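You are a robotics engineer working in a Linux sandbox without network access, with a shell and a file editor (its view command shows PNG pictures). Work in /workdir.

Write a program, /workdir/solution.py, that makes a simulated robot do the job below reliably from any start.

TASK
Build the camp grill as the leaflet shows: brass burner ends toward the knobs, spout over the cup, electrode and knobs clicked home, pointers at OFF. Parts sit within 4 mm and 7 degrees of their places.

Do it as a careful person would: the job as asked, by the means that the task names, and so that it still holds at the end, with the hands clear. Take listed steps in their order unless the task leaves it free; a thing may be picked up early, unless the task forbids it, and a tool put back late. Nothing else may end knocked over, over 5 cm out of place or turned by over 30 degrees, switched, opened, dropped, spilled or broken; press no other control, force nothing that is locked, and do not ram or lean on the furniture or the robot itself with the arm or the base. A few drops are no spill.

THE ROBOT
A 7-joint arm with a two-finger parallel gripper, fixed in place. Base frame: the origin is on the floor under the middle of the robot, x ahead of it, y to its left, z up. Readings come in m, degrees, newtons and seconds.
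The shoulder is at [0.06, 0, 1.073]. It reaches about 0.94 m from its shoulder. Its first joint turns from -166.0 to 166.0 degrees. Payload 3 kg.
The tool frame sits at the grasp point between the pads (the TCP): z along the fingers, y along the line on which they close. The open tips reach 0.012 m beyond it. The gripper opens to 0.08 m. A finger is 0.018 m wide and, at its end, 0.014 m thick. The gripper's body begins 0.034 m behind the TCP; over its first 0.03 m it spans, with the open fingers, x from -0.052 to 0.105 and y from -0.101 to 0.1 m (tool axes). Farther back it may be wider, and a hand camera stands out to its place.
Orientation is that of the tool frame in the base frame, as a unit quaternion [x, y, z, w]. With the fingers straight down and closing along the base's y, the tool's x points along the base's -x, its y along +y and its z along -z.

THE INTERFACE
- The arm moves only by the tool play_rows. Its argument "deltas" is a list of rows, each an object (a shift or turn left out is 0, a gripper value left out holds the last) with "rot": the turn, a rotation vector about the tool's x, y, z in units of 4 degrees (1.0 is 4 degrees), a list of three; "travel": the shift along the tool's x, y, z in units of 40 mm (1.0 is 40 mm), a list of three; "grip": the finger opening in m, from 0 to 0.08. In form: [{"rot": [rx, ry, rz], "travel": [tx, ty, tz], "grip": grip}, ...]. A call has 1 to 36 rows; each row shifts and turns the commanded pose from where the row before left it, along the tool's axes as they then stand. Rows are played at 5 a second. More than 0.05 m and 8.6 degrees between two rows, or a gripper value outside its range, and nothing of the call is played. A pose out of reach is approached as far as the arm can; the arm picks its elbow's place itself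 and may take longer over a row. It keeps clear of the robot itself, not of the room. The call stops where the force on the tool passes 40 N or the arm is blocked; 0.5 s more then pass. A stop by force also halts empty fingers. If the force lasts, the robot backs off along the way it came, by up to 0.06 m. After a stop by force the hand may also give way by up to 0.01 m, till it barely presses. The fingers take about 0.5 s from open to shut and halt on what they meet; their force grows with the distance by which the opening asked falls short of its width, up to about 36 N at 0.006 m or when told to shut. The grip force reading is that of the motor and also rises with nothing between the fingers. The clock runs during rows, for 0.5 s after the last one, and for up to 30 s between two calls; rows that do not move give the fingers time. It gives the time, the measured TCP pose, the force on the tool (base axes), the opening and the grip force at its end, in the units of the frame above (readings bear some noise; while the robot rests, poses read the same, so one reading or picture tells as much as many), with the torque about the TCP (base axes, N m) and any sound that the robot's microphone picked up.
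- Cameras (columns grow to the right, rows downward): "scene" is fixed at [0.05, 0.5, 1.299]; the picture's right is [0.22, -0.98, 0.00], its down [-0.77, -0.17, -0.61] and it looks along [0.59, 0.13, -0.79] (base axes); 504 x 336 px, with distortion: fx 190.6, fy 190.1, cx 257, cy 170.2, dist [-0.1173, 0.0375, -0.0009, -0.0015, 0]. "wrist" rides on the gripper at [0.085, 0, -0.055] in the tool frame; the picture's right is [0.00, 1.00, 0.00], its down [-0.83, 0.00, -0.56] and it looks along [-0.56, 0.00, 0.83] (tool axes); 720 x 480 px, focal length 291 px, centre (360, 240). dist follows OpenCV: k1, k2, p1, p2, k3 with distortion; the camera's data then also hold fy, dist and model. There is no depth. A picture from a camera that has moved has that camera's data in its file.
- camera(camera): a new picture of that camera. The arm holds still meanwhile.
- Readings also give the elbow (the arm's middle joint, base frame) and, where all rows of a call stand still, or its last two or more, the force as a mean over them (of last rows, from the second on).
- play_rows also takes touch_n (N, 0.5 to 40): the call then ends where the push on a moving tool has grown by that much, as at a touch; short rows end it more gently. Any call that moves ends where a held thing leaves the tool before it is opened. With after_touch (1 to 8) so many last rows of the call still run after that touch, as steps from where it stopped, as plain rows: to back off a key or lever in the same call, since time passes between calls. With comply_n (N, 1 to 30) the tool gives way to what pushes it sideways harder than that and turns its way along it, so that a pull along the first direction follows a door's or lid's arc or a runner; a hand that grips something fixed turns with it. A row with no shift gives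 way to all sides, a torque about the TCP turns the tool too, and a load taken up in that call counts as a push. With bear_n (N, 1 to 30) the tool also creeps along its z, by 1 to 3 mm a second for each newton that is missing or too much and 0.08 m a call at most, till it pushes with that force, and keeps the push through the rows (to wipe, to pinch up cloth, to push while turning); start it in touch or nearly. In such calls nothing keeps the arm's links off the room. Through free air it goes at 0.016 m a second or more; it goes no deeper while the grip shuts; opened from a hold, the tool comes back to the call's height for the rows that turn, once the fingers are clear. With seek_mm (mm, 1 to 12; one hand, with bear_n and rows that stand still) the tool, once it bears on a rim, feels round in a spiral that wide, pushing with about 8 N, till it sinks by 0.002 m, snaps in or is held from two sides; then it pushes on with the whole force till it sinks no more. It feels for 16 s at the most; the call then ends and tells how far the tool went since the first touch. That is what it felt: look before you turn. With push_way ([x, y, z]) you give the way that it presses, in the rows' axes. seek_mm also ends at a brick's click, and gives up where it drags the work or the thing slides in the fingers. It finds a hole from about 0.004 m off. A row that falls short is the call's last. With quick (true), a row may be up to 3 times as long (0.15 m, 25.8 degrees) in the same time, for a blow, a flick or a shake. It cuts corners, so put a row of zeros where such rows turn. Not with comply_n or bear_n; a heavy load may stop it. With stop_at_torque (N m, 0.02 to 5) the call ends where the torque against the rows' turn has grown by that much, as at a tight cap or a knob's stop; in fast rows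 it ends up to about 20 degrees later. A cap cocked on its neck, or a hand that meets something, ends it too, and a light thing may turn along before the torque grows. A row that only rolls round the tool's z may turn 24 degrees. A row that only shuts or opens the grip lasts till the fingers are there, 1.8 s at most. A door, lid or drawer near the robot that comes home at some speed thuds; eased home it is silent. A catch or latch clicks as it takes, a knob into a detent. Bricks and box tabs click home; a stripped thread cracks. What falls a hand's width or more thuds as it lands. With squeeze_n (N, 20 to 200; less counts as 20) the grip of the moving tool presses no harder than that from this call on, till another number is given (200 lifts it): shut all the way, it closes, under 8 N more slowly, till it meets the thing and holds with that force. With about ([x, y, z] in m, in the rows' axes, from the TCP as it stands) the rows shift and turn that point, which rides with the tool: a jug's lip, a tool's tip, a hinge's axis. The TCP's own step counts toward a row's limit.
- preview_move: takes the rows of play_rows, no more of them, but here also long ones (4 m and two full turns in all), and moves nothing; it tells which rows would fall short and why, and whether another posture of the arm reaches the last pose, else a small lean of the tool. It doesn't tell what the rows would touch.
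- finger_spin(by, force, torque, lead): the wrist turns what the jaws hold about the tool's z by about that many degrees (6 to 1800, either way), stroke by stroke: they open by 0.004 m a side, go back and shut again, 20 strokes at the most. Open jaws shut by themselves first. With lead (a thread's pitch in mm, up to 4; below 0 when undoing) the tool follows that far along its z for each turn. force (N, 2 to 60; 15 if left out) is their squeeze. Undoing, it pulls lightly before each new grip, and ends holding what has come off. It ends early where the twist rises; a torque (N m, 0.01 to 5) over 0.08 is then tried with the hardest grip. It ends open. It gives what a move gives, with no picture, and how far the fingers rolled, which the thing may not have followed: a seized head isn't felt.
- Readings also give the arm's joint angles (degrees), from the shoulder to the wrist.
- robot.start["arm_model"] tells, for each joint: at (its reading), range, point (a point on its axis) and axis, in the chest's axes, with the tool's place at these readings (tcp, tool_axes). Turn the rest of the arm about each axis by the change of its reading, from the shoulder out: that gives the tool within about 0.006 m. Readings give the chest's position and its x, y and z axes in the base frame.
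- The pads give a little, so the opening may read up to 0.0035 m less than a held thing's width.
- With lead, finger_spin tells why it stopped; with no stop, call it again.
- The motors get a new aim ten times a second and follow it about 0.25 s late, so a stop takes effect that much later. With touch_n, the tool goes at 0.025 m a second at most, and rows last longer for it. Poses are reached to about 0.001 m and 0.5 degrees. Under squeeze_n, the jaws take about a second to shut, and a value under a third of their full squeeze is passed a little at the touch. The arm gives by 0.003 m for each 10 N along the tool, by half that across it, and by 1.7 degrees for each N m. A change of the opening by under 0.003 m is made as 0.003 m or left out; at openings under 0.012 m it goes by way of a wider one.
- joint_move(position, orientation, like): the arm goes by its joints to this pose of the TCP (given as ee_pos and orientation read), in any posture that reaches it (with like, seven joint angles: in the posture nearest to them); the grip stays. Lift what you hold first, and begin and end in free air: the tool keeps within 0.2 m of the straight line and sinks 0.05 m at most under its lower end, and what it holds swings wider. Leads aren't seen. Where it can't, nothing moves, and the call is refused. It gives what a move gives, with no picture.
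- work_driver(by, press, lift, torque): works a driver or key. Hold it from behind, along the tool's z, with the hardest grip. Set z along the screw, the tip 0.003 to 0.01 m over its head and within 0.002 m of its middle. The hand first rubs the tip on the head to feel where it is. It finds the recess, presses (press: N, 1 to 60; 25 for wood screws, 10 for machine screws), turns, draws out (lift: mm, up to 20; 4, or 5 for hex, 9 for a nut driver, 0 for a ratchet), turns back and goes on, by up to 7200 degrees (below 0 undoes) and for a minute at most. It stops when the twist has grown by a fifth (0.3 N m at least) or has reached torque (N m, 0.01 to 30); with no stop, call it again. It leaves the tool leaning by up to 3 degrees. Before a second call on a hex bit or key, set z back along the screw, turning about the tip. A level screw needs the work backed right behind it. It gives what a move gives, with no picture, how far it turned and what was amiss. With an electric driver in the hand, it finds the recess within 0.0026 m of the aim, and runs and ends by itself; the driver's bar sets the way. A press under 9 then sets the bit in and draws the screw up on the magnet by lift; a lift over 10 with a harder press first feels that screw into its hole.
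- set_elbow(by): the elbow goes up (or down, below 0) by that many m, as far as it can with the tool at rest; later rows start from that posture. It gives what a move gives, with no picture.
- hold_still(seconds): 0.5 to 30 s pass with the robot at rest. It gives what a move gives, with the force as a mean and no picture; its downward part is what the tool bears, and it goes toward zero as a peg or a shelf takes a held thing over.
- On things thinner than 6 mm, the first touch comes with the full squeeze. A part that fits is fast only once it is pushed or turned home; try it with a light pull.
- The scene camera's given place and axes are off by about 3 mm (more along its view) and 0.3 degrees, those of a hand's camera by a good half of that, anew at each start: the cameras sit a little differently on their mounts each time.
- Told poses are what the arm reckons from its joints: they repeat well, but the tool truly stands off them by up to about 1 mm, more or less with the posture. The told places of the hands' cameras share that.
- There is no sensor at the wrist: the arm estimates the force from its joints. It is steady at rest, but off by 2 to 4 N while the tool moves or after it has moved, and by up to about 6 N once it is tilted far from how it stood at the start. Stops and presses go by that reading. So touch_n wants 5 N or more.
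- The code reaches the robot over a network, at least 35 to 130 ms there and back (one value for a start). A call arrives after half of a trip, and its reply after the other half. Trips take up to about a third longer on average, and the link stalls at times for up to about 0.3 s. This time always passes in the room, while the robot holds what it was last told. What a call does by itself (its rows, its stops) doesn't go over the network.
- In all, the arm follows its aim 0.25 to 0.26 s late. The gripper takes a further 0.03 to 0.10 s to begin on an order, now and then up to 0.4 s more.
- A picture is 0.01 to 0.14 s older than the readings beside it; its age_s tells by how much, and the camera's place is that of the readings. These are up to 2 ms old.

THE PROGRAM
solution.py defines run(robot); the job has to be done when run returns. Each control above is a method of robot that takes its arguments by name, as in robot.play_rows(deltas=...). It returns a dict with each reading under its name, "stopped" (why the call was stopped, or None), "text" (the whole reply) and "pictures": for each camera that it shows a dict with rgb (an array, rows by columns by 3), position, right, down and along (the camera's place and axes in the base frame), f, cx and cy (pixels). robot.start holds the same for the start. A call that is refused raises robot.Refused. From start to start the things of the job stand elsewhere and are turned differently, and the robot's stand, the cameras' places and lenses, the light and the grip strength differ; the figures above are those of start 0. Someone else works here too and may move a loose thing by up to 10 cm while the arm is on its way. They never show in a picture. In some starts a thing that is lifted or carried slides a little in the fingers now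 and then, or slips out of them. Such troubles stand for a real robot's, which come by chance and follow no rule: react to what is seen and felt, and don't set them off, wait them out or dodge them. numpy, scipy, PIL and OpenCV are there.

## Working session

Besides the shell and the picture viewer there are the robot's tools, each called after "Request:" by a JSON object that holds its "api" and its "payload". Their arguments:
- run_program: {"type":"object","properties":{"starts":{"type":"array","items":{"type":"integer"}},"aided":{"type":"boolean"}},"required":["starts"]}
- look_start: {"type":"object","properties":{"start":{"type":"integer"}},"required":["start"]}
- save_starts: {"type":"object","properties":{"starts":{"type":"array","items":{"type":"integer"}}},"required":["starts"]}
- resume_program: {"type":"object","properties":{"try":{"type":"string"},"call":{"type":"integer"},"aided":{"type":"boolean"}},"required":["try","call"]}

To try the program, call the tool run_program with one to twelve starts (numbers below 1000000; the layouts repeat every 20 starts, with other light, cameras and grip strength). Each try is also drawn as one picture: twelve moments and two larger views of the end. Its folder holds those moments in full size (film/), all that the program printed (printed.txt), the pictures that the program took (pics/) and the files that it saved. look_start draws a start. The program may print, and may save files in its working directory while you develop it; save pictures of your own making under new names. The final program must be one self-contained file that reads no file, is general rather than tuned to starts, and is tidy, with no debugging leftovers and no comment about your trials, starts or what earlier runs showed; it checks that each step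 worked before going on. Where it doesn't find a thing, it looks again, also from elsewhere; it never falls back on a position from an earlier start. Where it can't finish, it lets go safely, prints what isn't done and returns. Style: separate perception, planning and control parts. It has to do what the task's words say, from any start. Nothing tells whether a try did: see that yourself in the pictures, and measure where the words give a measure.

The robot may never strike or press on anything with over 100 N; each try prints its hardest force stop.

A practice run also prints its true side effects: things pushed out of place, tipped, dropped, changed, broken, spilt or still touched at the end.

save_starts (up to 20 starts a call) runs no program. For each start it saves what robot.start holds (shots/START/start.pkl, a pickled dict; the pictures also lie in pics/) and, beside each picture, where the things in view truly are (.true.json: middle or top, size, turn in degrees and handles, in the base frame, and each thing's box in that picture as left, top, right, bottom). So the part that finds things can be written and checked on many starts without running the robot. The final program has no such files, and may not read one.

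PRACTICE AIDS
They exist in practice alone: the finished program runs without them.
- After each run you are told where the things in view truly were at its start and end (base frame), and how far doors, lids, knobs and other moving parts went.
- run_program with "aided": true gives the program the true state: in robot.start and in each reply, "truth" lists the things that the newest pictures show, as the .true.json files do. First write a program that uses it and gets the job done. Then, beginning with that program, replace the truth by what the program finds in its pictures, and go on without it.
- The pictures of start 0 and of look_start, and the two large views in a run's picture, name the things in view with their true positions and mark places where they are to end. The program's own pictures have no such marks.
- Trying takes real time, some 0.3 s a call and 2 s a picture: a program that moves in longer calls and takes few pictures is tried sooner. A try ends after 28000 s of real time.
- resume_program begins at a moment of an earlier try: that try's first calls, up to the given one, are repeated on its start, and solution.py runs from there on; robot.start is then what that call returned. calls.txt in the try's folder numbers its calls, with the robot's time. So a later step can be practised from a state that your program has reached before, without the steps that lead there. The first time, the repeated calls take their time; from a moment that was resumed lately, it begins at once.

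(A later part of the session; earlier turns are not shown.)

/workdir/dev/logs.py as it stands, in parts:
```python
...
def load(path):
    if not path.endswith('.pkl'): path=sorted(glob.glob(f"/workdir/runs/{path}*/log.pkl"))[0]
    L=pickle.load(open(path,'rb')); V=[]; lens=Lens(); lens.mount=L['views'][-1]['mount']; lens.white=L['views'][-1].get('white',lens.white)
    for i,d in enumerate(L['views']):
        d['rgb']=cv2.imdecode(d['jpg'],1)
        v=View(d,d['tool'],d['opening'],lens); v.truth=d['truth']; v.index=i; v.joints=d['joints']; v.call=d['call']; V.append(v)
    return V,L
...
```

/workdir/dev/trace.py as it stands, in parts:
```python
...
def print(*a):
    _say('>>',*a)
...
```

Request:
{"api": "run_program", "payload": {"starts": [224,225,226,227,228,229,230,231,232,233,234,235], "aided": true}}

```text
start 224: the program ran to its end; ended at 1002 s after 623 calls; force stops 0; side effects: none; picture: runs/051_start224/film.png
truly, at the start (base frame, m): camp grill firebox middle [0.402, 0.337, 0.781], turned -45.0 degrees; burner tube middle [0.55, 0.027, 0.752], turned -45.0 degrees; flame shield middle [0.629, 0.106, 0.753], turned -45.0 degrees; burner tube middle [0.586, 0.063, 0.752], turned -45.0 degrees; flame shield middle [0.679, 0.155, 0.753], turned -45.0 degrees; long wind guard middle [0.288, 0.677, 0.778], turned -45.0 degrees; short wind guard middle [0.73, 0.235, 0.778], turned -45.0 degrees; short wind guard middle [0.732, 0.18, 0.778], turned -45.0 degrees; small grease cup middle [0.212, 0.456, 0.762], turned 20.0 degrees; small cooking plate middle [0.145, 0.65, 0.76], turned 133.0 degrees; camp grill knob middle [0.038, 0.551, 0.758], turned -28.0 degrees; camp grill knob middle [0.067, 0.506, 0.758],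 turned -45.0 degrees; white spark electrode middle [0.097, 0.481, 0.75], turned -56.0 degrees; camp grill plate tray middle [0.188, 0.576, 0.751], turned -45.0 degrees
truly, at the end (base frame, m): camp grill firebox middle [0.402, 0.337, 0.781], turned -45.0 degrees; long wind guard middle [0.464, 0.438, 0.834], turned -44.0 degrees; short wind guard middle [0.487, 0.279, 0.834], turned 45.0 degrees; short wind guard middle [0.304, 0.459, 0.834], turned 45.0 degrees; small grease cup middle [0.312, 0.284, 0.787], turned -44.0 degrees; small cooking plate middle [0.389, 0.362, 0.829], turned -44.0 degrees; camp grill knob middle [0.481, 0.221, 0.816], turned -45.0 degrees; camp grill knob middle [0.544, 0.285, 0.816], turned -44.0 degrees; camp grill leaflet middle [0.624, 0.587, 0.873], turned -35.0 degrees; burner tray middle [0.643, 0.12, 0.751], turned -45.0 degrees; camp grill plate tray middle [0.188, 0.577, 0.751], turned -45.0 degrees
electrode down | electrode down | cooking plate amiss | grill is built

start 225: the program ran to its end; ended at 969 s after 623 calls; force stops 0; side effects: none; picture: runs/051_start225/film.png
truly, at the start (base frame, m): camp grill firebox middle [0.421, 0.35, 0.781], turned -45.0 degrees; burner tube middle [0.55, 0.027, 0.752], turned -45.0 degrees; flame shield middle [0.629, 0.106, 0.753], turned -45.0 degrees; burner tube middle [0.586, 0.063, 0.752], turned -45.0 degrees; flame shield middle [0.679, 0.156, 0.753], turned -45.0 degrees; long wind guard middle [0.288, 0.677, 0.778], turned -45.0 degrees; short wind guard middle [0.73, 0.235, 0.778], turned -45.0 degrees; short wind guard middle [0.732, 0.18, 0.778], turned -45.0 degrees; small grease cup middle [0.153, 0.419, 0.762], turned -45.0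 degrees; small cooking plate middle [0.195, 0.584, 0.759], turned -45.0 degrees; camp grill knob middle [0.021, 0.552, 0.758], turned -45.0 degrees; camp grill knob middle [0.066, 0.506, 0.758], turned -45.0 degrees; white spark electrode middle [0.117, 0.486, 0.751], turned 70.0 degrees; burner tray middle [0.643, 0.12, 0.751], turned -45.0 degrees
truly, at the end (base frame, m): camp grill firebox middle [0.421, 0.35, 0.781], turned -45.0 degrees; long wind guard middle [0.484, 0.45, 0.834], turned -45.0 degrees; short wind guard middle [0.504, 0.291, 0.834], turned 45.0 degrees; short wind guard middle [0.324, 0.473, 0.834], turned 45.0 degrees; small grease cup middle [0.33, 0.298, 0.787], turned -45.0 degrees; small cooking plate middle [0.409, 0.377, 0.829], turned -45.0 degrees; camp grill knob middle [0.499, 0.233, 0.816], turned -45.0 degrees; camp grill knob middle [0.563, 0.297, 0.816], turned -45.0 degrees; camp grill leaflet middle [0.642, 0.58, 0.873], turned -59.0 degrees; burner tray middle [0.643, 0.12, 0.751], turned -45.0 degrees; camp grill plate tray middle [0.188, 0.576, 0.751], turned -45.0 degrees
electrode down | electrode down | grill is built

start 226: the program ran to its end; ended at 925 s after 578 calls; force stops 0; side effects: none; picture: runs/051_start226/film.png
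truly, at the start (base frame, m): camp grill firebox middle [0.506, 0.351, 0.781], turned 134.0 degrees; burner tube middle [0.621, 0.027, 0.752], turned -45.0 degrees; flame shield middle [0.7, 0.106, 0.753], turned -45.0 degrees; burner tube middle [0.657, 0.063, 0.752], turned -45.0 degrees; flame shield middle [0.75, 0.155, 0.753], turned -45.0 degrees; long wind guard middle [0.359, 0.677, 0.778], turned -45.0 degrees; short wind guard middle [0.8, 0.235, 0.778], turned -45.0 degrees; short wind guard middle [0.803, 0.18, 0.778], turned -45.0 degrees; small grease cup middle [0.224, 0.419, 0.762], turned -45.0 degrees; small cooking plate middle [0.266, 0.584, 0.759], turned -45.0 degrees; camp grill knob middle [0.092, 0.552, 0.758], turned -45.0 degrees; camp grill knob middle [0.137, 0.506, 0.758], turned -45.0 degrees; white spark electrode middle [0.176, 0.467, 0.768], turned -45.0 degrees; burner tray middle [0.714, 0.12, 0.751], turned -45.0 degrees
truly, at the end (base frame, m): camp grill firebox middle [0.506, 0.351, 0.781], turned 134.0 degrees; long wind guard middle [0.44, 0.253, 0.834], turned -46.0 degrees; short wind guard middle [0.599, 0.227, 0.834], turned 43.0 degrees; short wind guard middle [0.423, 0.412, 0.834], turned 43.0 degrees; small grease cup middle [0.597, 0.4, 0.787], turned -47.0 degrees; small cooking plate middle [0.516, 0.325, 0.829], turned 134.0 degrees; camp grill knob middle [0.365, 0.408, 0.816], turned 133.0 degrees; camp grill knob middle [0.43, 0.47, 0.816], turned 133.0 degrees; camp grill leaflet middle [0.681, 0.591, 0.873], turned -38.0 degrees; burner tray middle [0.715, 0.121, 0.751], turned -45.0 degrees; camp grill plate tray middle [0.259, 0.577, 0.751], turned -45.0 degrees
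grease cup did not come between fingers | grill is built

start 227: the program ran to its end; ended at 1412 s after 758 calls; force stops 0; side effects: none; picture: runs/051_start227/film.png
truly, at the start (base frame, m): camp grill firebox middle [0.556, 0.34, 0.781], turned -46.0 degrees; burner tube middle [0.692, 0.027, 0.752], turned -45.0 degrees; flame shield middle [0.771, 0.106, 0.753], turned -45.0 degrees; burner tube middle [0.728, 0.063, 0.752], turned -45.0 degrees; flame shield middle [0.82, 0.155, 0.753], turned -45.0 degrees; long wind guard middle [0.429, 0.677, 0.778], turned -45.0 degrees; short wind guard middle [0.871, 0.235, 0.778], turned -45.0 degrees; short wind guard middle [0.873, 0.18, 0.778], turned -45.0 degrees; small grease cup middle [0.295, 0.419, 0.762], turned -45.0 degrees; small cooking plate middle [0.337, 0.584, 0.759], turned -45.0 degrees; camp grill knob middle [0.168, 0.559, 0.758], turned 82.0 degrees; camp grill knob middle [0.211, 0.518, 0.758], turned 48.0 degrees; burner tray middle [0.785, 0.12, 0.751], turned -45.0 degrees
truly, at the end (base frame, m): camp grill firebox middle [0.556, 0.341, 0.781], turned -47.0 degrees; flame shield middle [0.517, 0.343, 0.801], turned -47.0 degrees; burner tube middle [0.584, 0.404, 0.777], turned -47.0 degrees; flame shield middle [0.61, 0.375, 0.808], turned -45.0 degrees; long wind guard middle [0.429, 0.677, 0.778], turned -45.0 degrees; short wind guard middle [0.871, 0.235, 0.778], turned -45.0 degrees; short wind guard middle [0.873, 0.18, 0.778], turned -45.0 degrees; small grease cup middle [0.295, 0.419, 0.762], turned -45.0 degrees; small cooking plate middle [0.337, 0.584, 0.759], turned -45.0 degrees; camp grill knob middle [0.168, 0.559, 0.758], turned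 82.0 degrees; camp grill knob middle [0.211, 0.518, 0.758], turned 48.0 degrees; white spark electrode middle [0.551, 0.373, 0.784], turned -115.0 degrees; camp grill leaflet middle [0.789, 0.564, 0.873], turned -38.0 degrees; burner tray middle [0.785, 0.12, 0.751], turned -45.0 degrees; camp grill plate tray middle [0.329, 0.576, 0.751], turned -45.0 degrees; sausage roller frame middle [0.658, 0.41, 0.487], turned -45.0 degrees
electrode down | flame shield down | flame shield amiss | flame shield amiss | flame shield amiss | flame shield did not go in | flame shield did not go in | flame shield did not go in | not done: flame shield, grease cup, knob, cooking plate, long , short

start 228: the program ran to its end; ended at 824 s after 536 calls; force stops 0; side effects: none; picture: runs/051_start228/film.png
truly, at the start (base frame, m): camp grill firebox middle [0.401, 0.265, 0.781], turned -140.0 degrees; burner tube middle [0.55, -0.044, 0.752], turned -45.0 degrees; flame shield middle [0.629, 0.035, 0.753], turned -45.0 degrees; burner tube middle [0.586, -0.008, 0.752], turned -45.0 degrees; flame shield middle [0.679, 0.085, 0.753], turned -45.0 degrees; long wind guard middle [0.288, 0.606, 0.778], turned -45.0 degrees; short wind guard middle [0.73, 0.164, 0.778], turned -45.0 degrees; short wind guard middle [0.732, 0.11, 0.778], turned -45.0 degrees; small grease cup middle [0.153, 0.349, 0.762], turned -45.0 degrees; small cooking plate middle [0.195, 0.513, 0.759], turned -45.0 degrees; camp grill knob middle [0.021, 0.481, 0.758], turned -45.0 degrees; camp grill knob middle [0.082, 0.438, 0.758], turned 137.0 degrees; burner tray middle [0.643, 0.049, 0.751], turned -45.0 degrees
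truly, at the end (base frame, m): camp grill firebox middle [0.401, 0.265, 0.781], turned -140.0 degrees; burner tube middle [0.404, 0.304, 0.777], turned -140.0 degrees; long wind guard middle [0.497, 0.195, 0.834], turned -140.0 degrees; short wind guard middle [0.531, 0.352, 0.834], turned -50.0 degrees; short wind guard middle [0.336, 0.187, 0.834], turned -50.0 degrees; small grease cup middle [0.357, 0.36, 0.787], turned -140.0 degrees; small cooking plate middle [0.429, 0.276, 0.829], turned -140.0 degrees; camp grill knob middle [0.337, 0.128, 0.816], turned -140.0 degrees; camp grill knob middle [0.279, 0.197, 0.816], turned -140.0 degrees; camp grill leaflet middle [0.619, 0.518, 0.873], turned -54.0 degrees; camp grill plate tray middle [0.187, 0.505, 0.751], turned -45.0 degrees; burner tray middle [0.643, 0.049, 0.751], turned -45.0 degrees
grill is built

start 229: the program ran to its end; ended at 1061 s after 637 calls; force stops 0; side effects: none; picture: runs/051_start229/film.png
truly, at the start (base frame, m): camp grill firebox middle [0.391, 0.31, 0.781], turned 47.0 degrees; burner tube middle [0.55, 0.027, 0.752], turned -45.0 degrees; flame shield middle [0.629, 0.106, 0.753], turned -45.0 degrees; burner tube middle [0.586, 0.063, 0.752], turned -45.0 degrees; flame shield middle [0.679, 0.156, 0.753], turned -45.0 degrees; long wind guard middle [0.288, 0.677, 0.778], turned -44.0 degrees; short wind guard middle [0.73, 0.235, 0.778], turned -45.0 degrees; short wind guard middle [0.732, 0.18, 0.778], turned -45.0 degrees; small grease cup middle [0.159, 0.417, 0.762], turned -44.0 degrees; small cooking plate middle [0.145, 0.632, 0.76], turned 146.0 degrees; camp grill knob middle [0.024, 0.546, 0.758], turned -44.0 degrees;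 camp grill knob middle [0.07, 0.502, 0.758], turned -44.0 degrees; white spark electrode middle [0.095, 0.463, 0.75], turned 15.0 degrees; camp grill plate tray middle [0.19, 0.574, 0.751], turned -44.0 degrees
truly, at the end (base frame, m): camp grill firebox middle [0.391, 0.31, 0.781], turned 47.0 degrees; long wind guard middle [0.289, 0.37, 0.834], turned 47.0 degrees; short wind guard middle [0.271, 0.209, 0.834], turned -43.0 degrees; short wind guard middle [0.447, 0.396, 0.834], turned -43.0 degrees; small grease cup middle [0.446, 0.222, 0.787], turned -134.0 degrees; small cooking plate middle [0.365, 0.297, 0.829], turned 47.0 degrees; camp grill knob middle [0.44, 0.453, 0.816], turned 47.0 degrees; camp grill knob middle [0.505, 0.392, 0.816], turned 47.0 degrees; camp grill leaflet middle [0.647, 0.57, 0.873], turned -48.0 degrees; burner tray middle [0.643, 0.119, 0.751], turned -45.0 degrees; camp grill plate tray middle [0.189, 0.576, 0.751], turned -44.0 degrees
electrode down | electrode down | grill is built

start 230: the program ran to its end; ended at 1018 s after 661 calls; force stops 0; side effects: none; picture: runs/051_start230/film.png
truly, at the start (base frame, m): camp grill firebox middle [0.475, 0.339, 0.781], turned -48.0 degrees; burner tube middle [0.621, 0.027, 0.752], turned -45.0 degrees; flame shield middle [0.7, 0.106, 0.753], turned -45.0 degrees; burner tube middle [0.657, 0.063, 0.752], turned -45.0 degrees; flame shield middle [0.75, 0.156, 0.753], turned -45.0 degrees; long wind guard middle [0.359, 0.677, 0.778], turned -45.0 degrees; short wind guard middle [0.8, 0.235, 0.778], turned -45.0 degrees; short wind guard middle [0.803, 0.18, 0.778], turned -45.0 degrees; small grease cup middle [0.224, 0.419, 0.762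], turned -45.0 degrees; small cooking plate middle [0.266, 0.584, 0.759], turned -45.0 degrees; camp grill knob middle [0.087, 0.568, 0.758], turned 81.0 degrees; camp grill knob middle [0.137, 0.506, 0.758], turned -45.0 degrees; white spark electrode middle [0.155, 0.466, 0.75], turned -157.0 degrees; burner tray middle [0.714, 0.12, 0.751], turned -45.0 degrees
truly, at the end (base frame, m): camp grill firebox middle [0.475, 0.339, 0.781], turned -48.0 degrees; long wind guard middle [0.543, 0.436, 0.834], turned -48.0 degrees; short wind guard middle [0.555, 0.276, 0.834], turned 42.0 degrees; short wind guard middle [0.385, 0.467, 0.834], turned 42.0 degrees; small grease cup middle [0.381, 0.292, 0.787], turned -48.0 degrees; small cooking plate middle [0.464, 0.366, 0.829], turned -48.0 degrees; camp grill knob middle [0.547, 0.218, 0.816], turned -48.0 degrees; camp grill knob middle [0.614, 0.278, 0.816], turned -49.0 degrees; camp grill leaflet middle [0.688, 0.578, 0.873], turned -51.0 degrees; burner tray middle [0.714, 0.12, 0.751], turned -45.0 degrees; camp grill plate tray middle [0.258, 0.576, 0.751], turned -45.0 degrees
knob down | electrode down | electrode down | grill is built

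start 231: the program ran to its end; ended at 1264 s after 760 calls; force stops 0; side effects: none; picture: runs/051_start231/film.png
truly, at the start (base frame, m): camp grill firebox middle [0.405, 0.276, 0.781], turned -45.0 degrees; burner tube middle [0.55, -0.044, 0.752], turned -45.0 degrees; flame shield middle [0.629, 0.035, 0.753], turned -45.0 degrees; burner tube middle [0.586, -0.008, 0.752], turned -45.0 degrees; flame shield middle [0.679, 0.085, 0.753], turned -45.0 degrees; long wind guard middle [0.288, 0.606, 0.778], turned -45.0 degrees; short wind guard middle [0.73, 0.164, 0.778], turned -45.0 degrees; short wind guard middle [0.732, 0.109, 0.778], turned -45.0 degrees; small grease cup middle [0.154, 0.349, 0.762], turned -45.0 degrees; small cooking plate middle [0.195, 0.513, 0.759], turned -45.0 degrees; camp grill knob middle [0.021, 0.481, 0.758], turned -45.0 degrees; camp grill knob middle [0.067, 0.436, 0.758], turned -45.0 degrees; white spark electrode middle [0.106, 0.419, 0.75], turned -34.0 degrees; camp grill leaflet middle [0.682, 0.436, 0.873], turned -52.0 degrees
truly, at the end (base frame, m): camp grill firebox middle [0.404, 0.276, 0.781], turned -45.0 degrees; long wind guard middle [0.469, 0.377, 0.835], turned -45.0 degrees; short wind guard middle [0.489, 0.217, 0.834], turned -135.0 degrees; short wind guard middle [0.308, 0.398, 0.834], turned 45.0 degrees; small grease cup middle [0.314, 0.225, 0.787], turned -45.0 degrees; small cooking plate middle [0.392, 0.302, 0.829], turned -45.0 degrees; camp grill knob middle [0.546, 0.222, 0.816], turned -45.0 degrees; camp grill knob middle [0.482, 0.159, 0.816], turned -45.0 degrees; camp grill leaflet middle [0.682, 0.436, 0.873], turned -52.0 degrees; camp grill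 plate tray middle [0.188, 0.506, 0.751], turned -45.0 degrees; burner tray middle [0.643, 0.049, 0.751], turned -45.0 degrees
electrode has something in fingers' way | knob down | electrode down | a part slipped from fingers | grill is built

start 232: the program ran to its end; ended at 814 s after 539 calls; force stops 0; side effects: none; picture: runs/051_start232/film.png
truly, at the start (base frame, m): camp grill firebox middle [0.314, 0.373, 0.781], turned -45.0 degrees; burner tube middle [0.444, 0.062, 0.752], turned -45.0 degrees; flame shield middle [0.523, 0.141, 0.753], turned -45.0 degrees; burner tube middle [0.48, 0.098, 0.752], turned -45.0 degrees; flame shield middle [0.573, 0.191, 0.753], turned -45.0 degrees; long wind guard middle [0.182, 0.712, 0.778], turned -45.0 degrees; short wind guard middle [0.624, 0.27, 0.778], turned -45.0 degrees; short wind guard middle [0.626, 0.216, 0.778], turned -45.0 degrees; small grease cup middle [0.047, 0.455, 0.762], turned -45.0 degrees; small cooking plate middle [0.089, 0.619, 0.759], turned -45.0 degrees; camp grill knob middle [-0.085, 0.587, 0.758], turned -45.0 degrees; camp grill knob middle [-0.02, 0.544, 0.758], turned 128.0 degrees; white spark electrode middle [-0.001, 0.503, 0.768], turned -45.0 degrees; camp grill plate tray middle [0.081, 0.612, 0.751], turned -45.0 degrees
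truly, at the end (base frame, m): camp grill firebox middle [0.314, 0.373, 0.781], turned -45.0 degrees; long wind guard middle [0.377, 0.474, 0.834], turned -45.0 degrees; short wind guard middle [0.398, 0.314, 0.834], turned 45.0 degrees; short wind guard middle [0.217, 0.495, 0.834], turned 45.0 degrees; small grease cup middle [0.223, 0.321, 0.787], turned -45.0 degrees; small cooking plate middle [0.302, 0.398, 0.829], turned -45.0 degrees; camp grill knob middle [0.456, 0.319, 0.816], turned -45.0 degrees; camp grill knob middle [0.392, 0.256, 0.816], turned -45.0 degrees; camp grill leaflet middle [0.487, 0.643, 0.873], turned -41.0 degrees; burner tray middle [0.537, 0.155, 0.751], turned -45.0 degrees; camp grill plate tray middle [0.082, 0.612, 0.751], turned -45.0 degrees
grill is built

start 233: the program ran to its end; ended at 838 s after 533 calls; force stops 0; side effects: none; picture: runs/051_start233/film.png
truly, at the start (base frame, m): camp grill firebox middle [0.398, 0.333, 0.781], turned -133.0 degrees; burner tube middle [0.515, 0.062, 0.752], turned -45.0 degrees; flame shield middle [0.594, 0.141, 0.753], turned -45.0 degrees; burner tube middle [0.551, 0.098, 0.752], turned -45.0 degrees; flame shield middle [0.643, 0.191, 0.753], turned -45.0 degrees; long wind guard middle [0.252, 0.712, 0.778], turned -45.0 degrees; short wind guard middle [0.694, 0.27, 0.778], turned -45.0 degrees; short wind guard middle [0.697, 0.216, 0.778], turned -45.0 degrees; small grease cup middle [0.118, 0.455, 0.762], turned -45.0 degrees; small cooking plate middle [0.16, 0.619, 0.759], turned -45.0 degrees; camp grill knob middle [-0.014, 0.587, 0.758], turned -45.0 degrees; camp grill knob middle [0.031, 0.542, 0.758], turned -45.0 degrees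; white spark electrode middle [0.07, 0.503, 0.768], turned -45.0 degrees
truly, at the end (base frame, m): camp grill firebox middle [0.398, 0.333, 0.781], turned -133.0 degrees; long wind guard middle [0.5, 0.273, 0.834], turned -133.0 degrees; short wind guard middle [0.517, 0.433, 0.834], turned -43.0 degrees; short wind guard middle [0.341, 0.248, 0.834], turned -43.0 degrees; small grease cup middle [0.344, 0.421, 0.787], turned -134.0 degrees; small cooking plate middle [0.424, 0.346, 0.829], turned -134.0 degrees; camp grill knob middle [0.283, 0.251, 0.816], turned -133.0 degrees; camp grill knob middle [0.348, 0.189, 0.816], turned -133.0 degrees; burner tray middle [0.608, 0.156, 0.751], turned -45.0 degrees; camp grill leaflet middle [0.685, 0.517, 0.873], turned -52.0 degrees; camp grill plate tray middle [0.152, 0.611, 0.751], turned -45.0 degrees
grill is built

start 234: the program ran to its end; ended at 913 s after 602 calls; force stops 0; side effects: none; picture: runs/051_start234/film.png
truly, at the start (base frame, m): camp grill firebox middle [0.32, 0.385, 0.781], turned -41.0 degrees; burner tube middle [0.479, 0.098, 0.752], turned -45.0 degrees; flame shield middle [0.559, 0.177, 0.753], turned -45.0 degrees; burner tube middle [0.515, 0.134, 0.752], turned -45.0 degrees; flame shield middle [0.608, 0.226, 0.753], turned -45.0 degrees; long wind guard middle [0.219, 0.748, 0.778], turned -45.0 degrees; short wind guard middle [0.659, 0.305, 0.778], turned -45.0 degrees; short wind guard middle [0.661, 0.251, 0.778], turned -45.0 degrees; small grease cup middle [0.083, 0.492, 0.762], turned -45.0 degrees; small cooking plate middle [0.126, 0.656, 0.759], turned -45.0 degrees; camp grill knob middle [-0.048, 0.625, 0.758], turned -45.0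 degrees; camp grill knob middle [-0.003, 0.579, 0.758], turned -45.0 degrees; white spark electrode middle [0.039, 0.562, 0.75], turned 28.0 degrees; burner tray middle [0.573, 0.191, 0.751], turned -45.0 degrees
truly, at the end (base frame, m): camp grill firebox middle [0.32, 0.385, 0.781], turned -41.0 degrees; long wind guard middle [0.376, 0.49, 0.834], turned -41.0 degrees; short wind guard middle [0.407, 0.332, 0.834], turned 49.0 degrees; short wind guard middle [0.215, 0.501, 0.834], turned 48.0 degrees; small grease cup middle [0.233, 0.328, 0.787], turned -41.0 degrees; small cooking plate middle [0.305, 0.411, 0.829], turned -41.0 degrees; camp grill knob middle [0.405, 0.274, 0.816], turned -41.0 degrees; camp grill knob middle [0.465, 0.341, 0.816], turned -41.0 degrees; camp grill leaflet middle [0.62, 0.579, 0.873], turned -49.0 degrees; burner tray middle [0.573, 0.191, 0.751], turned -45.0 degrees; camp grill plate tray middle [0.118, 0.648, 0.751], turned -45.0 degrees
electrode down | grill is built

start 235: the program ran to its end; ended at 1020 s after 635 calls; force stops 0; side effects: none; picture: runs/051_start235/film.png
truly, at the start (base frame, m): camp grill firebox middle [0.439, 0.434, 0.781], turned -44.0 degrees; burner tube middle [0.56, 0.13, 0.752], turned -45.0 degrees; flame shield middle [0.665, 0.212, 0.753], turned -45.0 degrees; burner tube middle [0.622, 0.169, 0.752], turned -45.0 degrees; flame shield middle [0.714, 0.261, 0.753], turned -45.0 degrees; long wind guard middle [0.323, 0.783, 0.778], turned -45.0 degrees; short wind guard middle [0.765, 0.34, 0.778], turned -45.0 degrees; short wind guard middle [0.767, 0.286, 0.778], turned -45.0 degrees; small grease cup middle [0.189, 0.525, 0.762], turned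 -45.0 degrees; small cooking plate middle [0.231, 0.69, 0.759], turned -45.0 degrees; camp grill knob middle [0.057, 0.658, 0.758], turned -45.0 degrees; camp grill knob middle [0.102, 0.612, 0.758], turned -45.0 degrees; white spark electrode middle [0.17, 0.58, 0.75], turned 58.0 degrees
truly, at the end (base frame, m): camp grill firebox middle [0.439, 0.434, 0.781], turned -44.0 degrees; long wind guard middle [0.5, 0.536, 0.834], turned -44.0 degrees; short wind guard middle [0.524, 0.377, 0.834], turned 46.0 degrees; short wind guard middle [0.338, 0.554, 0.834], turned 46.0 degrees; small grease cup middle [0.349, 0.38, 0.787], turned -44.0 degrees; small cooking plate middle [0.426, 0.46, 0.829], turned -44.0 degrees; camp grill knob middle [0.582, 0.384, 0.816], turned -44.0 degrees; camp grill knob middle [0.52, 0.319, 0.816], turned -44.0 degrees; camp grill leaflet middle [0.758, 0.583, 0.873], turned -51.0 degrees; burner tray middle [0.678, 0.225, 0.751], turned -45.0 degrees; camp grill plate tray middle [0.223, 0.683, 0.751], turned -45.0 degrees
electrode down | burner down | grill is built
```

```bash
cd /workdir; awk '/burner in place/{n++} n>=2' runs/051_start227/trace.txt | grep -v "refit \(leaf\|plate\|burner tray\|long\|short\|cook\|elec\|knob\|grease\)" | grep -v "sink 6\|plan " | cut -c1-170 | head -130
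```

```text
[187|v35] >> burner in place
[187|v35] seat burner [0.2 0.3 0.3]
[191|v36] refit flame shield 0.92 [-0.8 -0.1 -0.2  0.  -0.   0. ] z743.8
[195|v37] refit flame shield 0.88 [-0.3 -0.  -0.2 -0.   0.  -0. ] z743.6
[200|v37] sink 0 err [0.3 0.2 0.3] [ 0.1  0.1 -0.1] F [-0.3 -0.1  2.8] None
[202|v37] closed o39.7 F [-0.7  1.3  4. ]
[205|v38] hold 0.78 [ 0.  -0.1 -0.2 -0.2 -0.   0.1] o39.7 F [ 0.   1.2 -2.1]
[209|v39] hold 0.73 [-0.  -0.1 -0.3 -0.1  0.  -0. ] o39.7 F [ 0.6  1.4 -0.5]
[209|v39] refit firebox 0.70 [-0.1 -0.1 -0.1  0.   0.   0. ] z740.1
[211|v39] sink 20 err [ 0.3 -0.1 19.7] [ 0.   0.3 -0.3] F [-0.1 -0.7  1.6] None
[213|v40] hold 0.76 [ 0.   0.  -0.2 -0.1 -0.2 -0. ] o39.7 F [-0.1 -0.8  1.5]
[213|v40] refit firebox 0.68 [0.1 0.5 0.  0.  0.  0. ] z740.1
[217|v40] sink -5 err [0.1 0.  0.1] [-0.1  0.  -0. ] F [0.6 0.4 1. ] stopped in row 5: the force on
[217|v40] lower True short 0.1 clicks 1
[222|v41] refit firebox 0.75 [-0.1 -0.3 -0.1 -0.  -0.   0. ] z740.0
[222|v41] refit flame shield 0.77 [ 0.6 -0.1 -0.3  0.   0.   0.1] z791.9
[222|v41] >> flame shield in place
[222|v41] seat flame shield [-0.4  0.5 -0.1]
[230|v43] refit firebox 0.67 [-0.3  0.1  0.  -0.  -0.   0. ] z740.1
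[230|v43] refit flame shield 0.76 [-2.2 -0.2 -0.1  0.  -0.   0. ] z743.8
[230|v43] hindrance None
[235|v44] refit flame shield 0.71 [ 0.   0.2 -0.  -0.  -0.  -0.1] z743.8
[239|v45] refit flame shield 0.69 [ 0.   0.1 -0.2 -0.   0.   0.1] z743.7
[244|v45] sink 0 err [ 0.4  0.8 -0.2] [-0.1 -0.1  0.5] F [-1.2  0.3  0.9] None
[246|v45] closed o39.7 F [-1.1  0.3  0.8]
[249|v46] hold 0.46 [-0.   0.1  0.   0.2 -0.1 -0.1] o39.7 F [-0.5 -0.8 -1.2]
[253|v47] hold 0.48 [-0.   0.1 -0.1  0.2 -0.  -0.1] o39.7 F [-0.2 -0.7  0.2]
[255|v47] sink 10.0 err [-1.  -0.2  9.4] [-0.  -0.   0.1] F [ 0.6 -0.5  0.3] None
[257|v48] hold 0.54 [ 0.   0.1 -0.1  0.2  0.  -0.1] o39.7 F [ 0.5 -0.5  0.3]
[260|v48] sink -6 err [ 0.2  0.1 -0.1] [-0.2  0.2  0.1] F [0.1 0.  2.1] stopped in row 4: the force on
[260|v48] lower True short -0.1 clicks 1
[265|v49] refit flame shield 0.49 [ 0.5 -0.5  0.3 -0.  -0.   0.1] z744.7
[265|v49] >> flame shield set down on the way
[269|v50] refit flame shield 0.54 [-0.3 -0.1  0.2  0.   0.   0. ] z744.9
[273|v51] refit flame shield 0.46 [ 0.1 -0.1  0.5  0.   0.   0.1] z745.4
[278|v51] sink 0 err [ 0.3 -0.8  0. ] [-0.1 -0.5 -0.1] F [0.5 1.2 0.2] None
[280|v51] closed o39.7 F [0.4 0.2 0.5]
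[283|v52] hold 0.31 [ 5.  -0.1 -1.   0.  -1.6  0.2] o39.7 F [-0.1 -0.3 -2.3]
[287|v53] hold 0.51 [ 0.   0.  -0.1  0.1 -0.1  0. ] o39.7 F [ 0.1 -0.7 -0.5]
[287|v53] refit firebox 0.76 [ 0.1 -0.1  0.2 -0.   0.   0. ] z740.2
[289|v53] sink 20 err [-0.6 -0.1 19.2] [-0.2 -0.1 -0. ] F [-0.8 -1.   2.8] None
[291|v54] hold 0.45 [-0.  -0.1  0.  -0.  -4.8 -0.2] o39.7 F [-1.2 -0.7  2.6]
[291|v54] refit firebox 0.76 [ 0.1 -0.1  0.   0.  -0.  -0. ] z740.3
[295|v54] sink -5 err [-0.5  0.2 -4.7] [-0.  -0.1  0.1] F [-1.6  1.   3.6] None
[295|v54] lower False short -4.7 clicks 1
[300|v55] hold 0.31 [ 0.  -0.   0.1  0.1  0.  -0.4] o39.7 F [ 0.1  1.3 -2. ]
[300|v55] refit firebox 0.76 [ 0.1  0.3 -0.1 -0.   0.  -0. ] z740.2
[302|v55] sink 20 err [-0.4  0.3 20.6] [ 0.1  0.1 -0.1] F [-0.5  0.7  1.6] None
[304|v56] hold 0.32 [-0.2 -0.   0.1  0.  -0.  -0.1] o39.7 F [-0.5  0.7  1.6]
[304|v56] refit firebox 0.78 [-0.2 -0.2  0.1  0.  -0.  -0. ] z740.3
[308|v56] sink -5 err [-0.5  0.7 -4.9] [-0.1 -0.2 -0.2] F [-1.   2.2  0.3] None
[308|v56] lower False short -4.9 clicks 1
[313|v57] hold 0.36 [ 0.7  0.  -5.9  0.  -0.  -0.1] o39.7 F [-0.3 -0.9 -1.5]
[313|v57] refit firebox 0.77 [ 0.1 -0.2  0.1 -0.   0.   0. ] z740.4
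[317|v57] sink 20 err [-0.7 -0.4 20.2] [0.  0.1 0.1] F [-0.2  0.4  0.7] None
[319|v58] hold 0.37 [ 0.   0.1 -0.1 -0.   0.   0.1] o39.7 F [-0.2  0.4  0.7]
[319|v58] refit firebox 0.75 [ 0.   0.1  0.1  0.  -0.   0. ] z740.4
[323|v58] sink -5 err [ 0.4  0.9 -2.7] [-0.2 -0.5 -0.2] F [-0.7  1.   4.9] None
[323|v58] lower True short -2.7 clicks 1
[328|v59] refit firebox 0.74 [-0.5  1.7 -0.1  0.   0.  -0.3] z740.3
[328|v59] refit flame shield 0.57 [ 1.2 -0.5 -2.9 -8.6 14.5  0.8] z787.1
[328|v59] >> the flame shield is not where it should be
[328|v59] RECOVER the flame shield is not where it should be None [568.3 417.  854.9] None
[344|v62] refit firebox 0.76 [-0.  -0.1 -0.3 -0.   0.  -0.1] z740.0
[344|v62] refit flame shield 0.73 [ 0.9  0.2  0.2  0.  -0.   0. ] z792.0
[344|v62] refit flame shield 0.70 [ 1.  -0.1  0.3  0.   0.  -0.2] z786.9
[352|v64] refit firebox 0.75 [ 0.1 -0.  -0.  -0.  -0.  -0. ] z740.0
[352|v64] refit flame shield 0.75 [ 0.  -0.1 -0.1  0.   0.  -0.2] z786.7
[357|v65] refit flame shield 0.75 [ 1.1 -0.1  0.3 -0.  -0.   0. ] z786.7
[361|v66] refit flame shield 0.69 [ 0.9  0.1  0.4  0.  -0.   0. ] z786.9
[365|v67] refit flame shield 0.63 [-0.4  0.  -0.1 -0.  -0.  -0. ] z786.8
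[372|v67] sink 0 err [-0.1 -0.8  0.1] [ 0.1 -0.1  0.4] F [-0.7  0.9  1.4] None
[374|v67] closed o39.7 F [-1.5  0.6  1.7]
[377|v68] hold 0.64 [-0.  -0.2 -0.2 -0.1  0.1 -0.2] o39.7 F [-0.3 -0.6 -2. ]
[381|v69] hold 0.58 [-0.   0.  -0.   0.   0.2 -0. ] o39.7 F [-1.  -0.3  1.1]
[381|v69] refit firebox 0.79 [-0.   0.1  0.1 -0.  -0.  -0. ] z740.1
[383|v69] sink 20 err [-0.  -0.1 19. ] [-0.2  0.1 -0.1] F [0.7 0.  4.3] None
[385|v70] hold 0.55 [-0.  -0.   0.  -0.1 -6.3  0.3] o39.7 F [0.1 0.4 4.2]
[385|v70] refit firebox 0.67 [-0.1  0.2  0.2 -0.  -0.  -0. ] z740.3
[389|v70] sink -5 err [-0.6 -0.3  2.3] [-0.1  0.1  0. ] F [-1.9  0.2  2.6] stopped in row 5: the force on
[389|v70] lower True short 2.3 clicks 1
[394|v71] refit firebox 0.73 [-0.1 -0.3  0.  -0.   0.   0. ] z740.3
[394|v71] refit flame shield 0.48 [-7.8  0.8 -6.6 -7.9 13.8  1.5] z788.2
[394|v71] >> the flame shield is not where it should be
[394|v71] RECOVER the flame shield is not where it should be None [601.1 385.1 868.5] None
[410|v74] refit firebox 0.77 [ 0.2  0.  -0.2 -0.   0.   0. ] z740.1
[410|v74] refit flame shield 0.76 [-0.1  0.1  0.1 -0.   0.  -0. ] z792.2
[410|v74] refit flame shield 0.65 [ 3.6 -0.2  1.  -0.1 -0.   0.3] z788.1
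[418|v76] refit firebox 0.75 [-0. -0. -0. -0.  0. -0.] z740.1
[418|v76] refit flame shield 0.69 [ 0.9 -0.2  0.3 -0.1 -0.   0.3] z788.0
[422|v77] refit flame shield 0.73 [ 1.8  0.1  0.5 -0.  -0.   0.1] z788.0
[426|v78] refit flame shield 0.63 [ 0.7 -0.1  0.3  0.   0.  -0.1] z788.2
[431|v78] sink 0 err [-0.3  0.1  0.2] [ 0.   0.1 -0.1] F [-0.9  0.5  1.2] None
[433|v78] closed o39.7 F [-0.3 -1.   1. ]
[436|v79] hold 0.71 [-0.   0.1 -0.3 -0.  -0.2  0.1] o39.7 F [-1.1  0.4 -2. ]
[440|v80] hold 0.67 [-0.   0.   0.   0.  -0.1  0. ] o39.7 F [-0.1  0.   0.9]
[440|v80] refit firebox 0.78 [ 0.1  0.   0.   0.  -0.  -0. ] z740.1
[442|v80] sink 20 err [ 0.6  0.3 20.9] [-0.1 -0.2  0.1] F [-0.2  0.1  3.6] None
[444|v81] hold 0.56 [ 0.  -0.  -0.1  0.1 -4.3 -0. ] o39.7 F [0.1 0.1 3.4]
[444|v81] refit firebox 0.67 [-0.1  0.1  0.2 -0.  -0.  -0. ] z740.3
[448|v81] sink -5 err [-0.8  0.8  2.4] [ 0.1  0.2 -0.3] F [0.1 1.3 2.9] stopped in row 5: the force on
[448|v81] lower True short 2.4 clicks 1
[453|v82] refit firebox 0.74 [-0.1 -0.2 -0.1 -0.  -0.   0. ] z740.1
[453|v82] refit flame shield 0.49 [ 4.   1.3 -9.6 -8.3 13.4  1.3] z785.3
[453|v82] >> the flame shield is not where it should be
[453|v82] RECOVER the flame shield is not where it should be None [599.  386.4 868.7] None
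[469|v85] refit firebox 0.76 [ 0.2  0.1 -0.1 -0.  -0.   0. ] z740.1
[469|v85] refit flame shield 0.76 [ 0.1 -0.   0.  -0.   0.   0. ] z792.2
[469|v85] refit flame shield 0.68 [ 5.2 -0.3  1.4 -0.1 -0.   0.3] z785.4
[477|v87] refit firebox 0.73 [ 0.1  0.  -0.1 -0.  -0.   0. ] z740.0
[477|v87] refit flame shield 0.68 [ 3.3 -0.2  0.8 -0.1 -0.   0.3] z785.1
[481|v88] refit flame shield 0.68 [ 3.2  0.   0.8  0.   0.  -0.1] z785.1
[485|v89] refit flame shield 0.61 [ 0.3 -0.1 -0.   0.   0.  -0.1] z785.0
[490|v89] sink 0 err [-0.4 -0.3  0.7] [0.  0.3 0.1] F [ 0.  -0.5 -0.7] None
[492|v89] closed o39.7 F [-0.6  0.9  0.6]
[495|v90] hold 0.57 [-0.  -0.1 -0.3 -0.  -0.1  0.1] o39.7 F [ 0.1 -0.5 -1.7]
[499|v91] hold 0.54 [ 0.   0.1 -0.  -0.  -0.1 -0. ] o39.7 F [0.1 0.  1.1]
[499|v91] refit firebox 0.78 [-0.1 -0.1  0.1  0.  -0.  -0.1] z740.1
[501|v91] sink 20 err [ 0.3  0.5 21.3] [-0.6 -0.4  0. ] F [-0.3 -1.4  4.5] None
[503|v92] hold 0.49 [-0.   0.1 -1.3  0.  -5.4 -0.1] o39.7 F [-0.3 -1.3  4.4]
[503|v92] refit firebox 0.72 [-0.   0.1  0.1 -0.  -0.  -0. ] z740.2
[506|v92] sink -5 err [ 0.6 -0.6  9.3] [-0.3  0.2  0.1] F [-1.   0.7  2.2] stopped in row 4: the force on
[507|v92] lower False short 5.7 clicks 1
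[512|v93] hold 0.52 [ -0.   -0.3   0.2  -0.5 -15.5  -0.5] o39.7 F [ 0.3  0.5 -1.6]
[512|v93] refit firebox 0.80 [-0.1  0.  -0.1  0.   0.  -0. ] z740.1
[516|v93] sink 20 err [ 0.3  0.1 21.5] [ 0.3 -0.   0.1] F [0.6 1.2 4.8] None
[518|v94] hold 0.63 [-0.   0.   0.  -0.2 -6.1  0.1] o39.7 F [1.  1.3 4.8]
[518|v94] refit firebox 0.75 [-0.1  0.2  0.   0.  -0.   0. ] z740.1
[520|v94] sink -5 err [ 0.9  0.6 16.1] [-0.4 -1.2  0.3] F [-1.8  1.3  1.9] stopped in row 5: the force on
[521|v94] lower False short 5.8 clicks 1
```

```bash
cd /workdir/dev; export OMP_NUM_THREADS=1; cat mv.py | head -30; cat ../tmp/err.py; python3 ../tmp/err.py 051_start227 "flame shield" 41 70; python3 mv.py 3 0.62 051_start227:{43,44,45,46,49,50,51,52,53}
```

```text
# mv.py cols scale RUN:idx[:x0,y0,x1,y1] ... : overlays from several runs
from data import *
KN={k.name:k for k in KD.values()}; ims=[]; sc=float(sys.argv[2]); cache={}
def one(run,i):
    if run not in cache: cache.clear(); cache[run]=pickle.load(open(sorted(glob.glob(f"/workdir/runs/{run}*/log.pkl"))[0],'rb'))
    L=cache[run]; d=dict(L['views'][i]); lens=Lens(); lens.mount=L['views'][-1]['mount']; lens.white=L['views'][-1]['white']
    d['rgb']=cv2.imdecode(d['jpg'],1); return View(d,d['tool'],d['opening'],lens),d
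for a in sys.argv[3:]:
    p=a.split(':'); v,d=one(p[0],int(p[1])); crop=list(map(int,p[2].split(','))) if len(p)>2 else None
    s=sc*(720/(crop[2]-crop[0]) if crop else 1)
    im=np.clip(v.rgb*v.gain,0,255)[...,::-1]
    im=cv2.resize((255*(im/255.)**.75).astype(np.uint8),None,fx=s,fy=s,interpolation=cv2.INTER_CUBIC)
    items=[(KN[n].shape,p) for n,p,_ in d.get('world',[])]
    if 'load' in d: items.append((KN[d['load'][0]].shape,v.tool@d['load'][1]))
    for k,(shape,pose) in enumerate(items):
        pts,pix,n=visible_edges(v,shape,pose,items[:k]+items[k+1:])
        if not len(pts): continue
        off,st=nearest_edges(v,pix,n,2.5)
        for q,o,t in zip(pix,off,st): cv2.circle(im,tuple(np.round(((q+.5)*s-.5)*16).astype(int)),11,(0,255,0) if abs(o)<1 and t>3 else (0,0,255),-1,cv2.LINE_AA,4)
    im=im[::-1,::-1]
    if crop: im=im[int(crop[1]*s):int(crop[3]*s),int(crop[0]*s):int(crop[2]*s)]
    im=im.copy(); cv2.putText(im,p[0][-7:]+' '+p[1],(5,20),0,.6,(0,255,255),2); ims.append(im)
grid(ims,int(sys.argv[1]),'/workdir/tmp/a.png')
import sys; sys.path.insert(0,'/workdir/dev')
from bench import *
L=pickle.load(open(sorted(glob.glob(f'/workdir/runs/{sys.argv[1]}*/log.pkl'))[0],'rb')); kind=KN[sys.argv[2]]
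for i in range(int(sys.argv[3]),int(sys.argv[4])):
    d=L['views'][i]; w=L['views'][i+1]['world']; B=[apply(p,kind.shape.middle) for k,p,s in w if k==kind.name]
    if 'load' in d and d['load'][0]==kind.name: B=[apply(d['tool']@d['load'][1],kind.shape.middle)]
    T=[np.array(t['centre'])*1e3 for t in d['truth'] if KD.get(t['name']) is kind]
    print(i,'L'*('load' in d),[min((b-t for t in T),key=np.linalg.norm).round(1).tolist() for b in B if T])
41  [[-35.0, 35.2, 0.5], [0.6, -0.8, 0.4]]
42  [[-35.0, 35.2, 0.5], [0.6, -0.8, 0.4]]
43  [[-33.3, 33.8, 0.3], [0.5, -0.5, 0.4]]
44  [[-33.5, 33.7, 0.3], [0.5, -0.5, 0.4]]
45  [[0.5, -0.5, 0.4]]
46 L [[-33.3, 33.1, -0.4]]
47 L [[-46.4, 12.3, -0.3]]
48 L [[-45.6, 11.5, -0.2]]
49  [[0.5, -0.5, 0.4], [-46.3, 12.3, -4.8]]
50  [[0.5, -0.5, 0.4], [-46.0, 12.2, -4.6]]
51  [[0.5, -0.5, 0.4]]
52 L [[-50.7, 13.3, -2.0]]
53 L [[-36.8, 37.4, -0.0]]
54 L [[-35.9, 37.6, -3.2]]
55 L [[-34.1, 35.7, -16.5]]
56 L [[-34.4, 36.2, -16.8]]
57 L [[-34.2, 36.4, -10.3]]
58 L [[-33.3, 36.0, -10.6]]
59  [[1.2, -0.3, 0.6], [-35.9, 37.6, -13.8]]
60  [[1.2, -0.3, 0.6], [-35.9, 37.6, -13.8]]
61  [[1.2, -0.3, 0.6], [-35.9, 37.6, -13.8]]
62  [[0.3, 0.2, 0.5], [-36.0, 37.5, -14.1]]
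63  [[0.3, 0.2, 0.5], [-36.0, 37.5, -14.1]]
64  [[0.4, 0.1, 0.6], [-35.8, 37.5, -14.2]]
65  [[0.4, 0.1, 0.6], [-36.5, 38.4, -14.2]]
66  [[0.4, 0.1, 0.6], [-37.3, 38.9, -14.1]]
67  [[0.4, 0.1, 0.6]]
68 L [[-37.1, 38.4, -13.8]]
69 L [[-38.1, 40.4, 0.3]]
```

View /workdir/tmp/a.png

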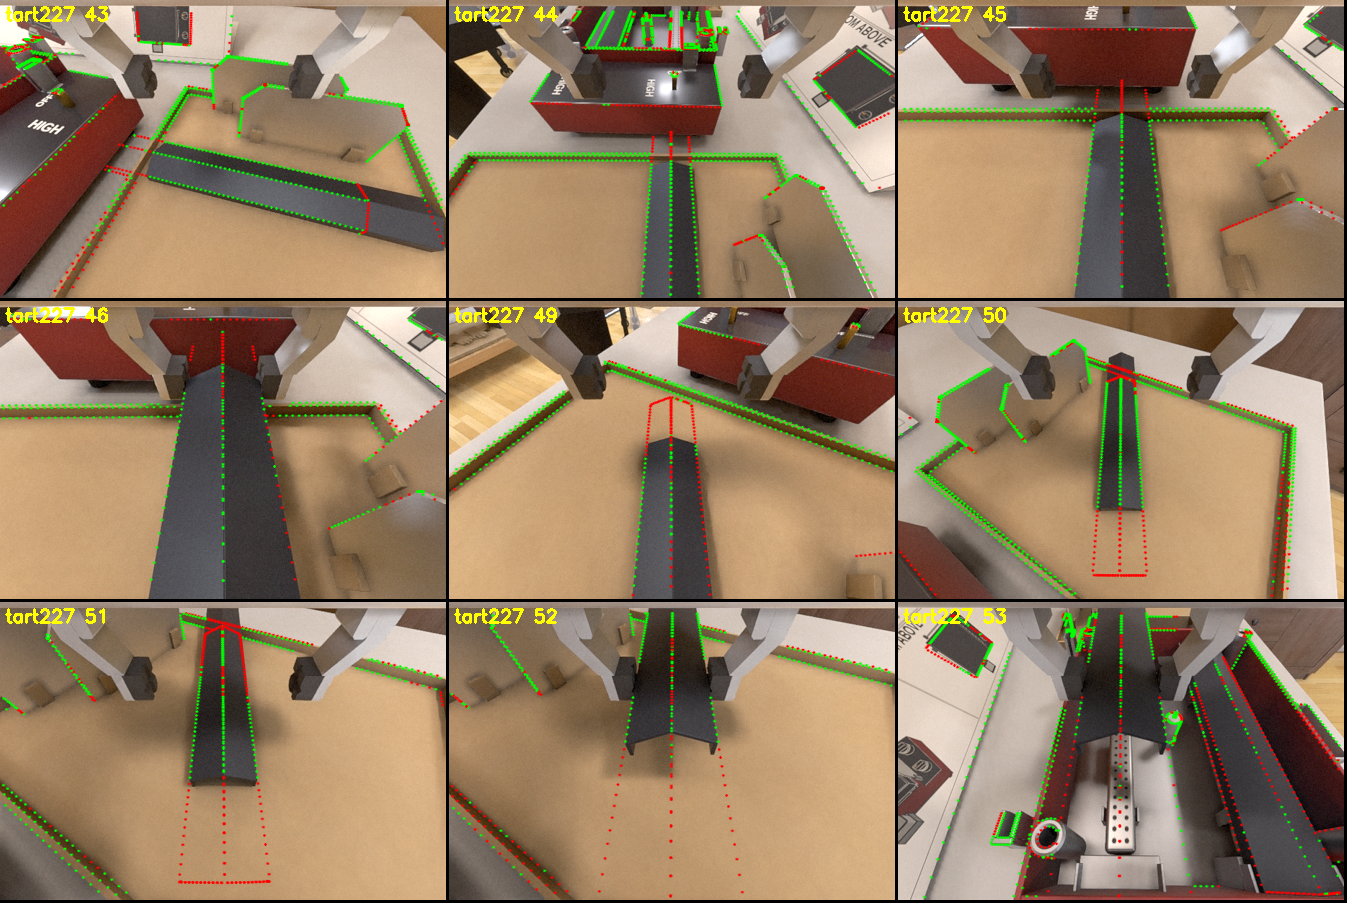

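```bash
cd /workdir/dev; export OMP_NUM_THREADS=1; python3 ../tmp/err.py 051_start227 "flame shield" 8 14; grep -n "refit flame" ../runs/051_start227/trace.txt | head -5 | cut -c1-150; python3 - <<'E'
from bench import *
L=pickle.load(open('/workdir/runs/051_start227/log.pkl','rb'))
for i in (0,1,5,10,20,30,41): print(i,[(t['name'][:5],t['centre']) for t in L['views'][i]['truth'] if 'shield' in t['name']])
for i in range(9,14): L['views'][i].get('world') and print(i,[(k[:5],p[:3,3].round()) for k,p,s in L['views'][i]['world'] if k in('flame shield','burner')])
E
python3 - <<'E'
import pickle
L=pickle.load(open('/workdir/runs/051_start227/log.pkl','rb'))
for i in range(6): L['views'][i]['world']=L['views'][12]['world']
import os; os.makedirs('/workdir/runs/x51_227',exist_ok=True); L['views']=L['views'][:13]+L['views'][-1:]; pickle.dump(L,open('/workdir/runs/x51_227/log.pkl','wb'))
E
python3 mv.py 2 0.9 x51_227:{0,1,2,5}
```

```text
8  []
9  [[-0.1, -0.6, 0.5], [-35.0, 35.2, 0.5]]
10  [[-0.1, -0.6, 0.5], [-35.0, 35.2, 0.5]]
11  [[-0.1, -0.6, 0.5], [-35.0, 35.2, 0.5]]
12  [[-0.1, -0.6, 0.5], [-35.0, 35.2, 0.5]]
13  [[-0.1, -0.6, 0.5], [-35.0, 35.2, 0.5]]
90:[191|v36] refit flame shield 0.92 [-0.8 -0.1 -0.2  0.  -0.   0. ] z743.8
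92:[195|v37] refit flame shield 0.88 [-0.3 -0.  -0.2 -0.   0.  -0. ] z743.6
106:[222|v41] refit flame shield 0.77 [ 0.6 -0.1 -0.3  0.   0.   0.1] z791.9
113:[230|v43] refit flame shield 0.76 [-2.2 -0.2 -0.1  0.  -0.   0. ] z743.8
117:[235|v44] refit flame shield 0.71 [ 0.   0.2 -0.  -0.  -0.  -0.1] z743.8
0 [('flame', [0.771, 0.106, 0.753]), ('flame', [0.82, 0.155, 0.753])]
1 [('flame', [0.771, 0.106, 0.753]), ('flame', [0.82, 0.155, 0.753])]
5 [('flame', [0.771, 0.106, 0.753]), ('flame', [0.82, 0.155, 0.753])]
10 [('flame', [0.771, 0.106, 0.753]), ('flame', [0.82, 0.155, 0.753])]
20 [('flame', [0.771, 0.106, 0.753]), ('flame', [0.82, 0.155, 0.753])]
30 [('flame', [0.771, 0.106, 0.753]), ('flame', [0.82, 0.155, 0.753])]
41 [('flame', [0.517, 0.342, 0.801]), ('flame', [0.82, 0.155, 0.753])]
9 []
10 [('flame', array([771., 105., 744.])), ('flame', array([785., 190., 744.])), ('burne', array([691.,  26., 744.])), ('burne', array([727.,  62., 744.]))]
11 [('flame', array([771., 105., 744.])), ('flame', array([785., 190., 744.])), ('burne', array([691.,  26., 744.])), ('burne', array([727.,  62., 744.]))]
12 [('flame', array([771., 105., 744.])), ('flame', array([785., 190., 744.])), ('burne', array([691.,  26., 744.])), ('burne', array([727.,  62., 744.]))]
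13 [('flame', array([771., 105., 744.])), ('flame', array([785., 190., 744.])), ('burne', array([691.,  26., 744.])), ('burne', array([727.,  62., 744.]))]
```

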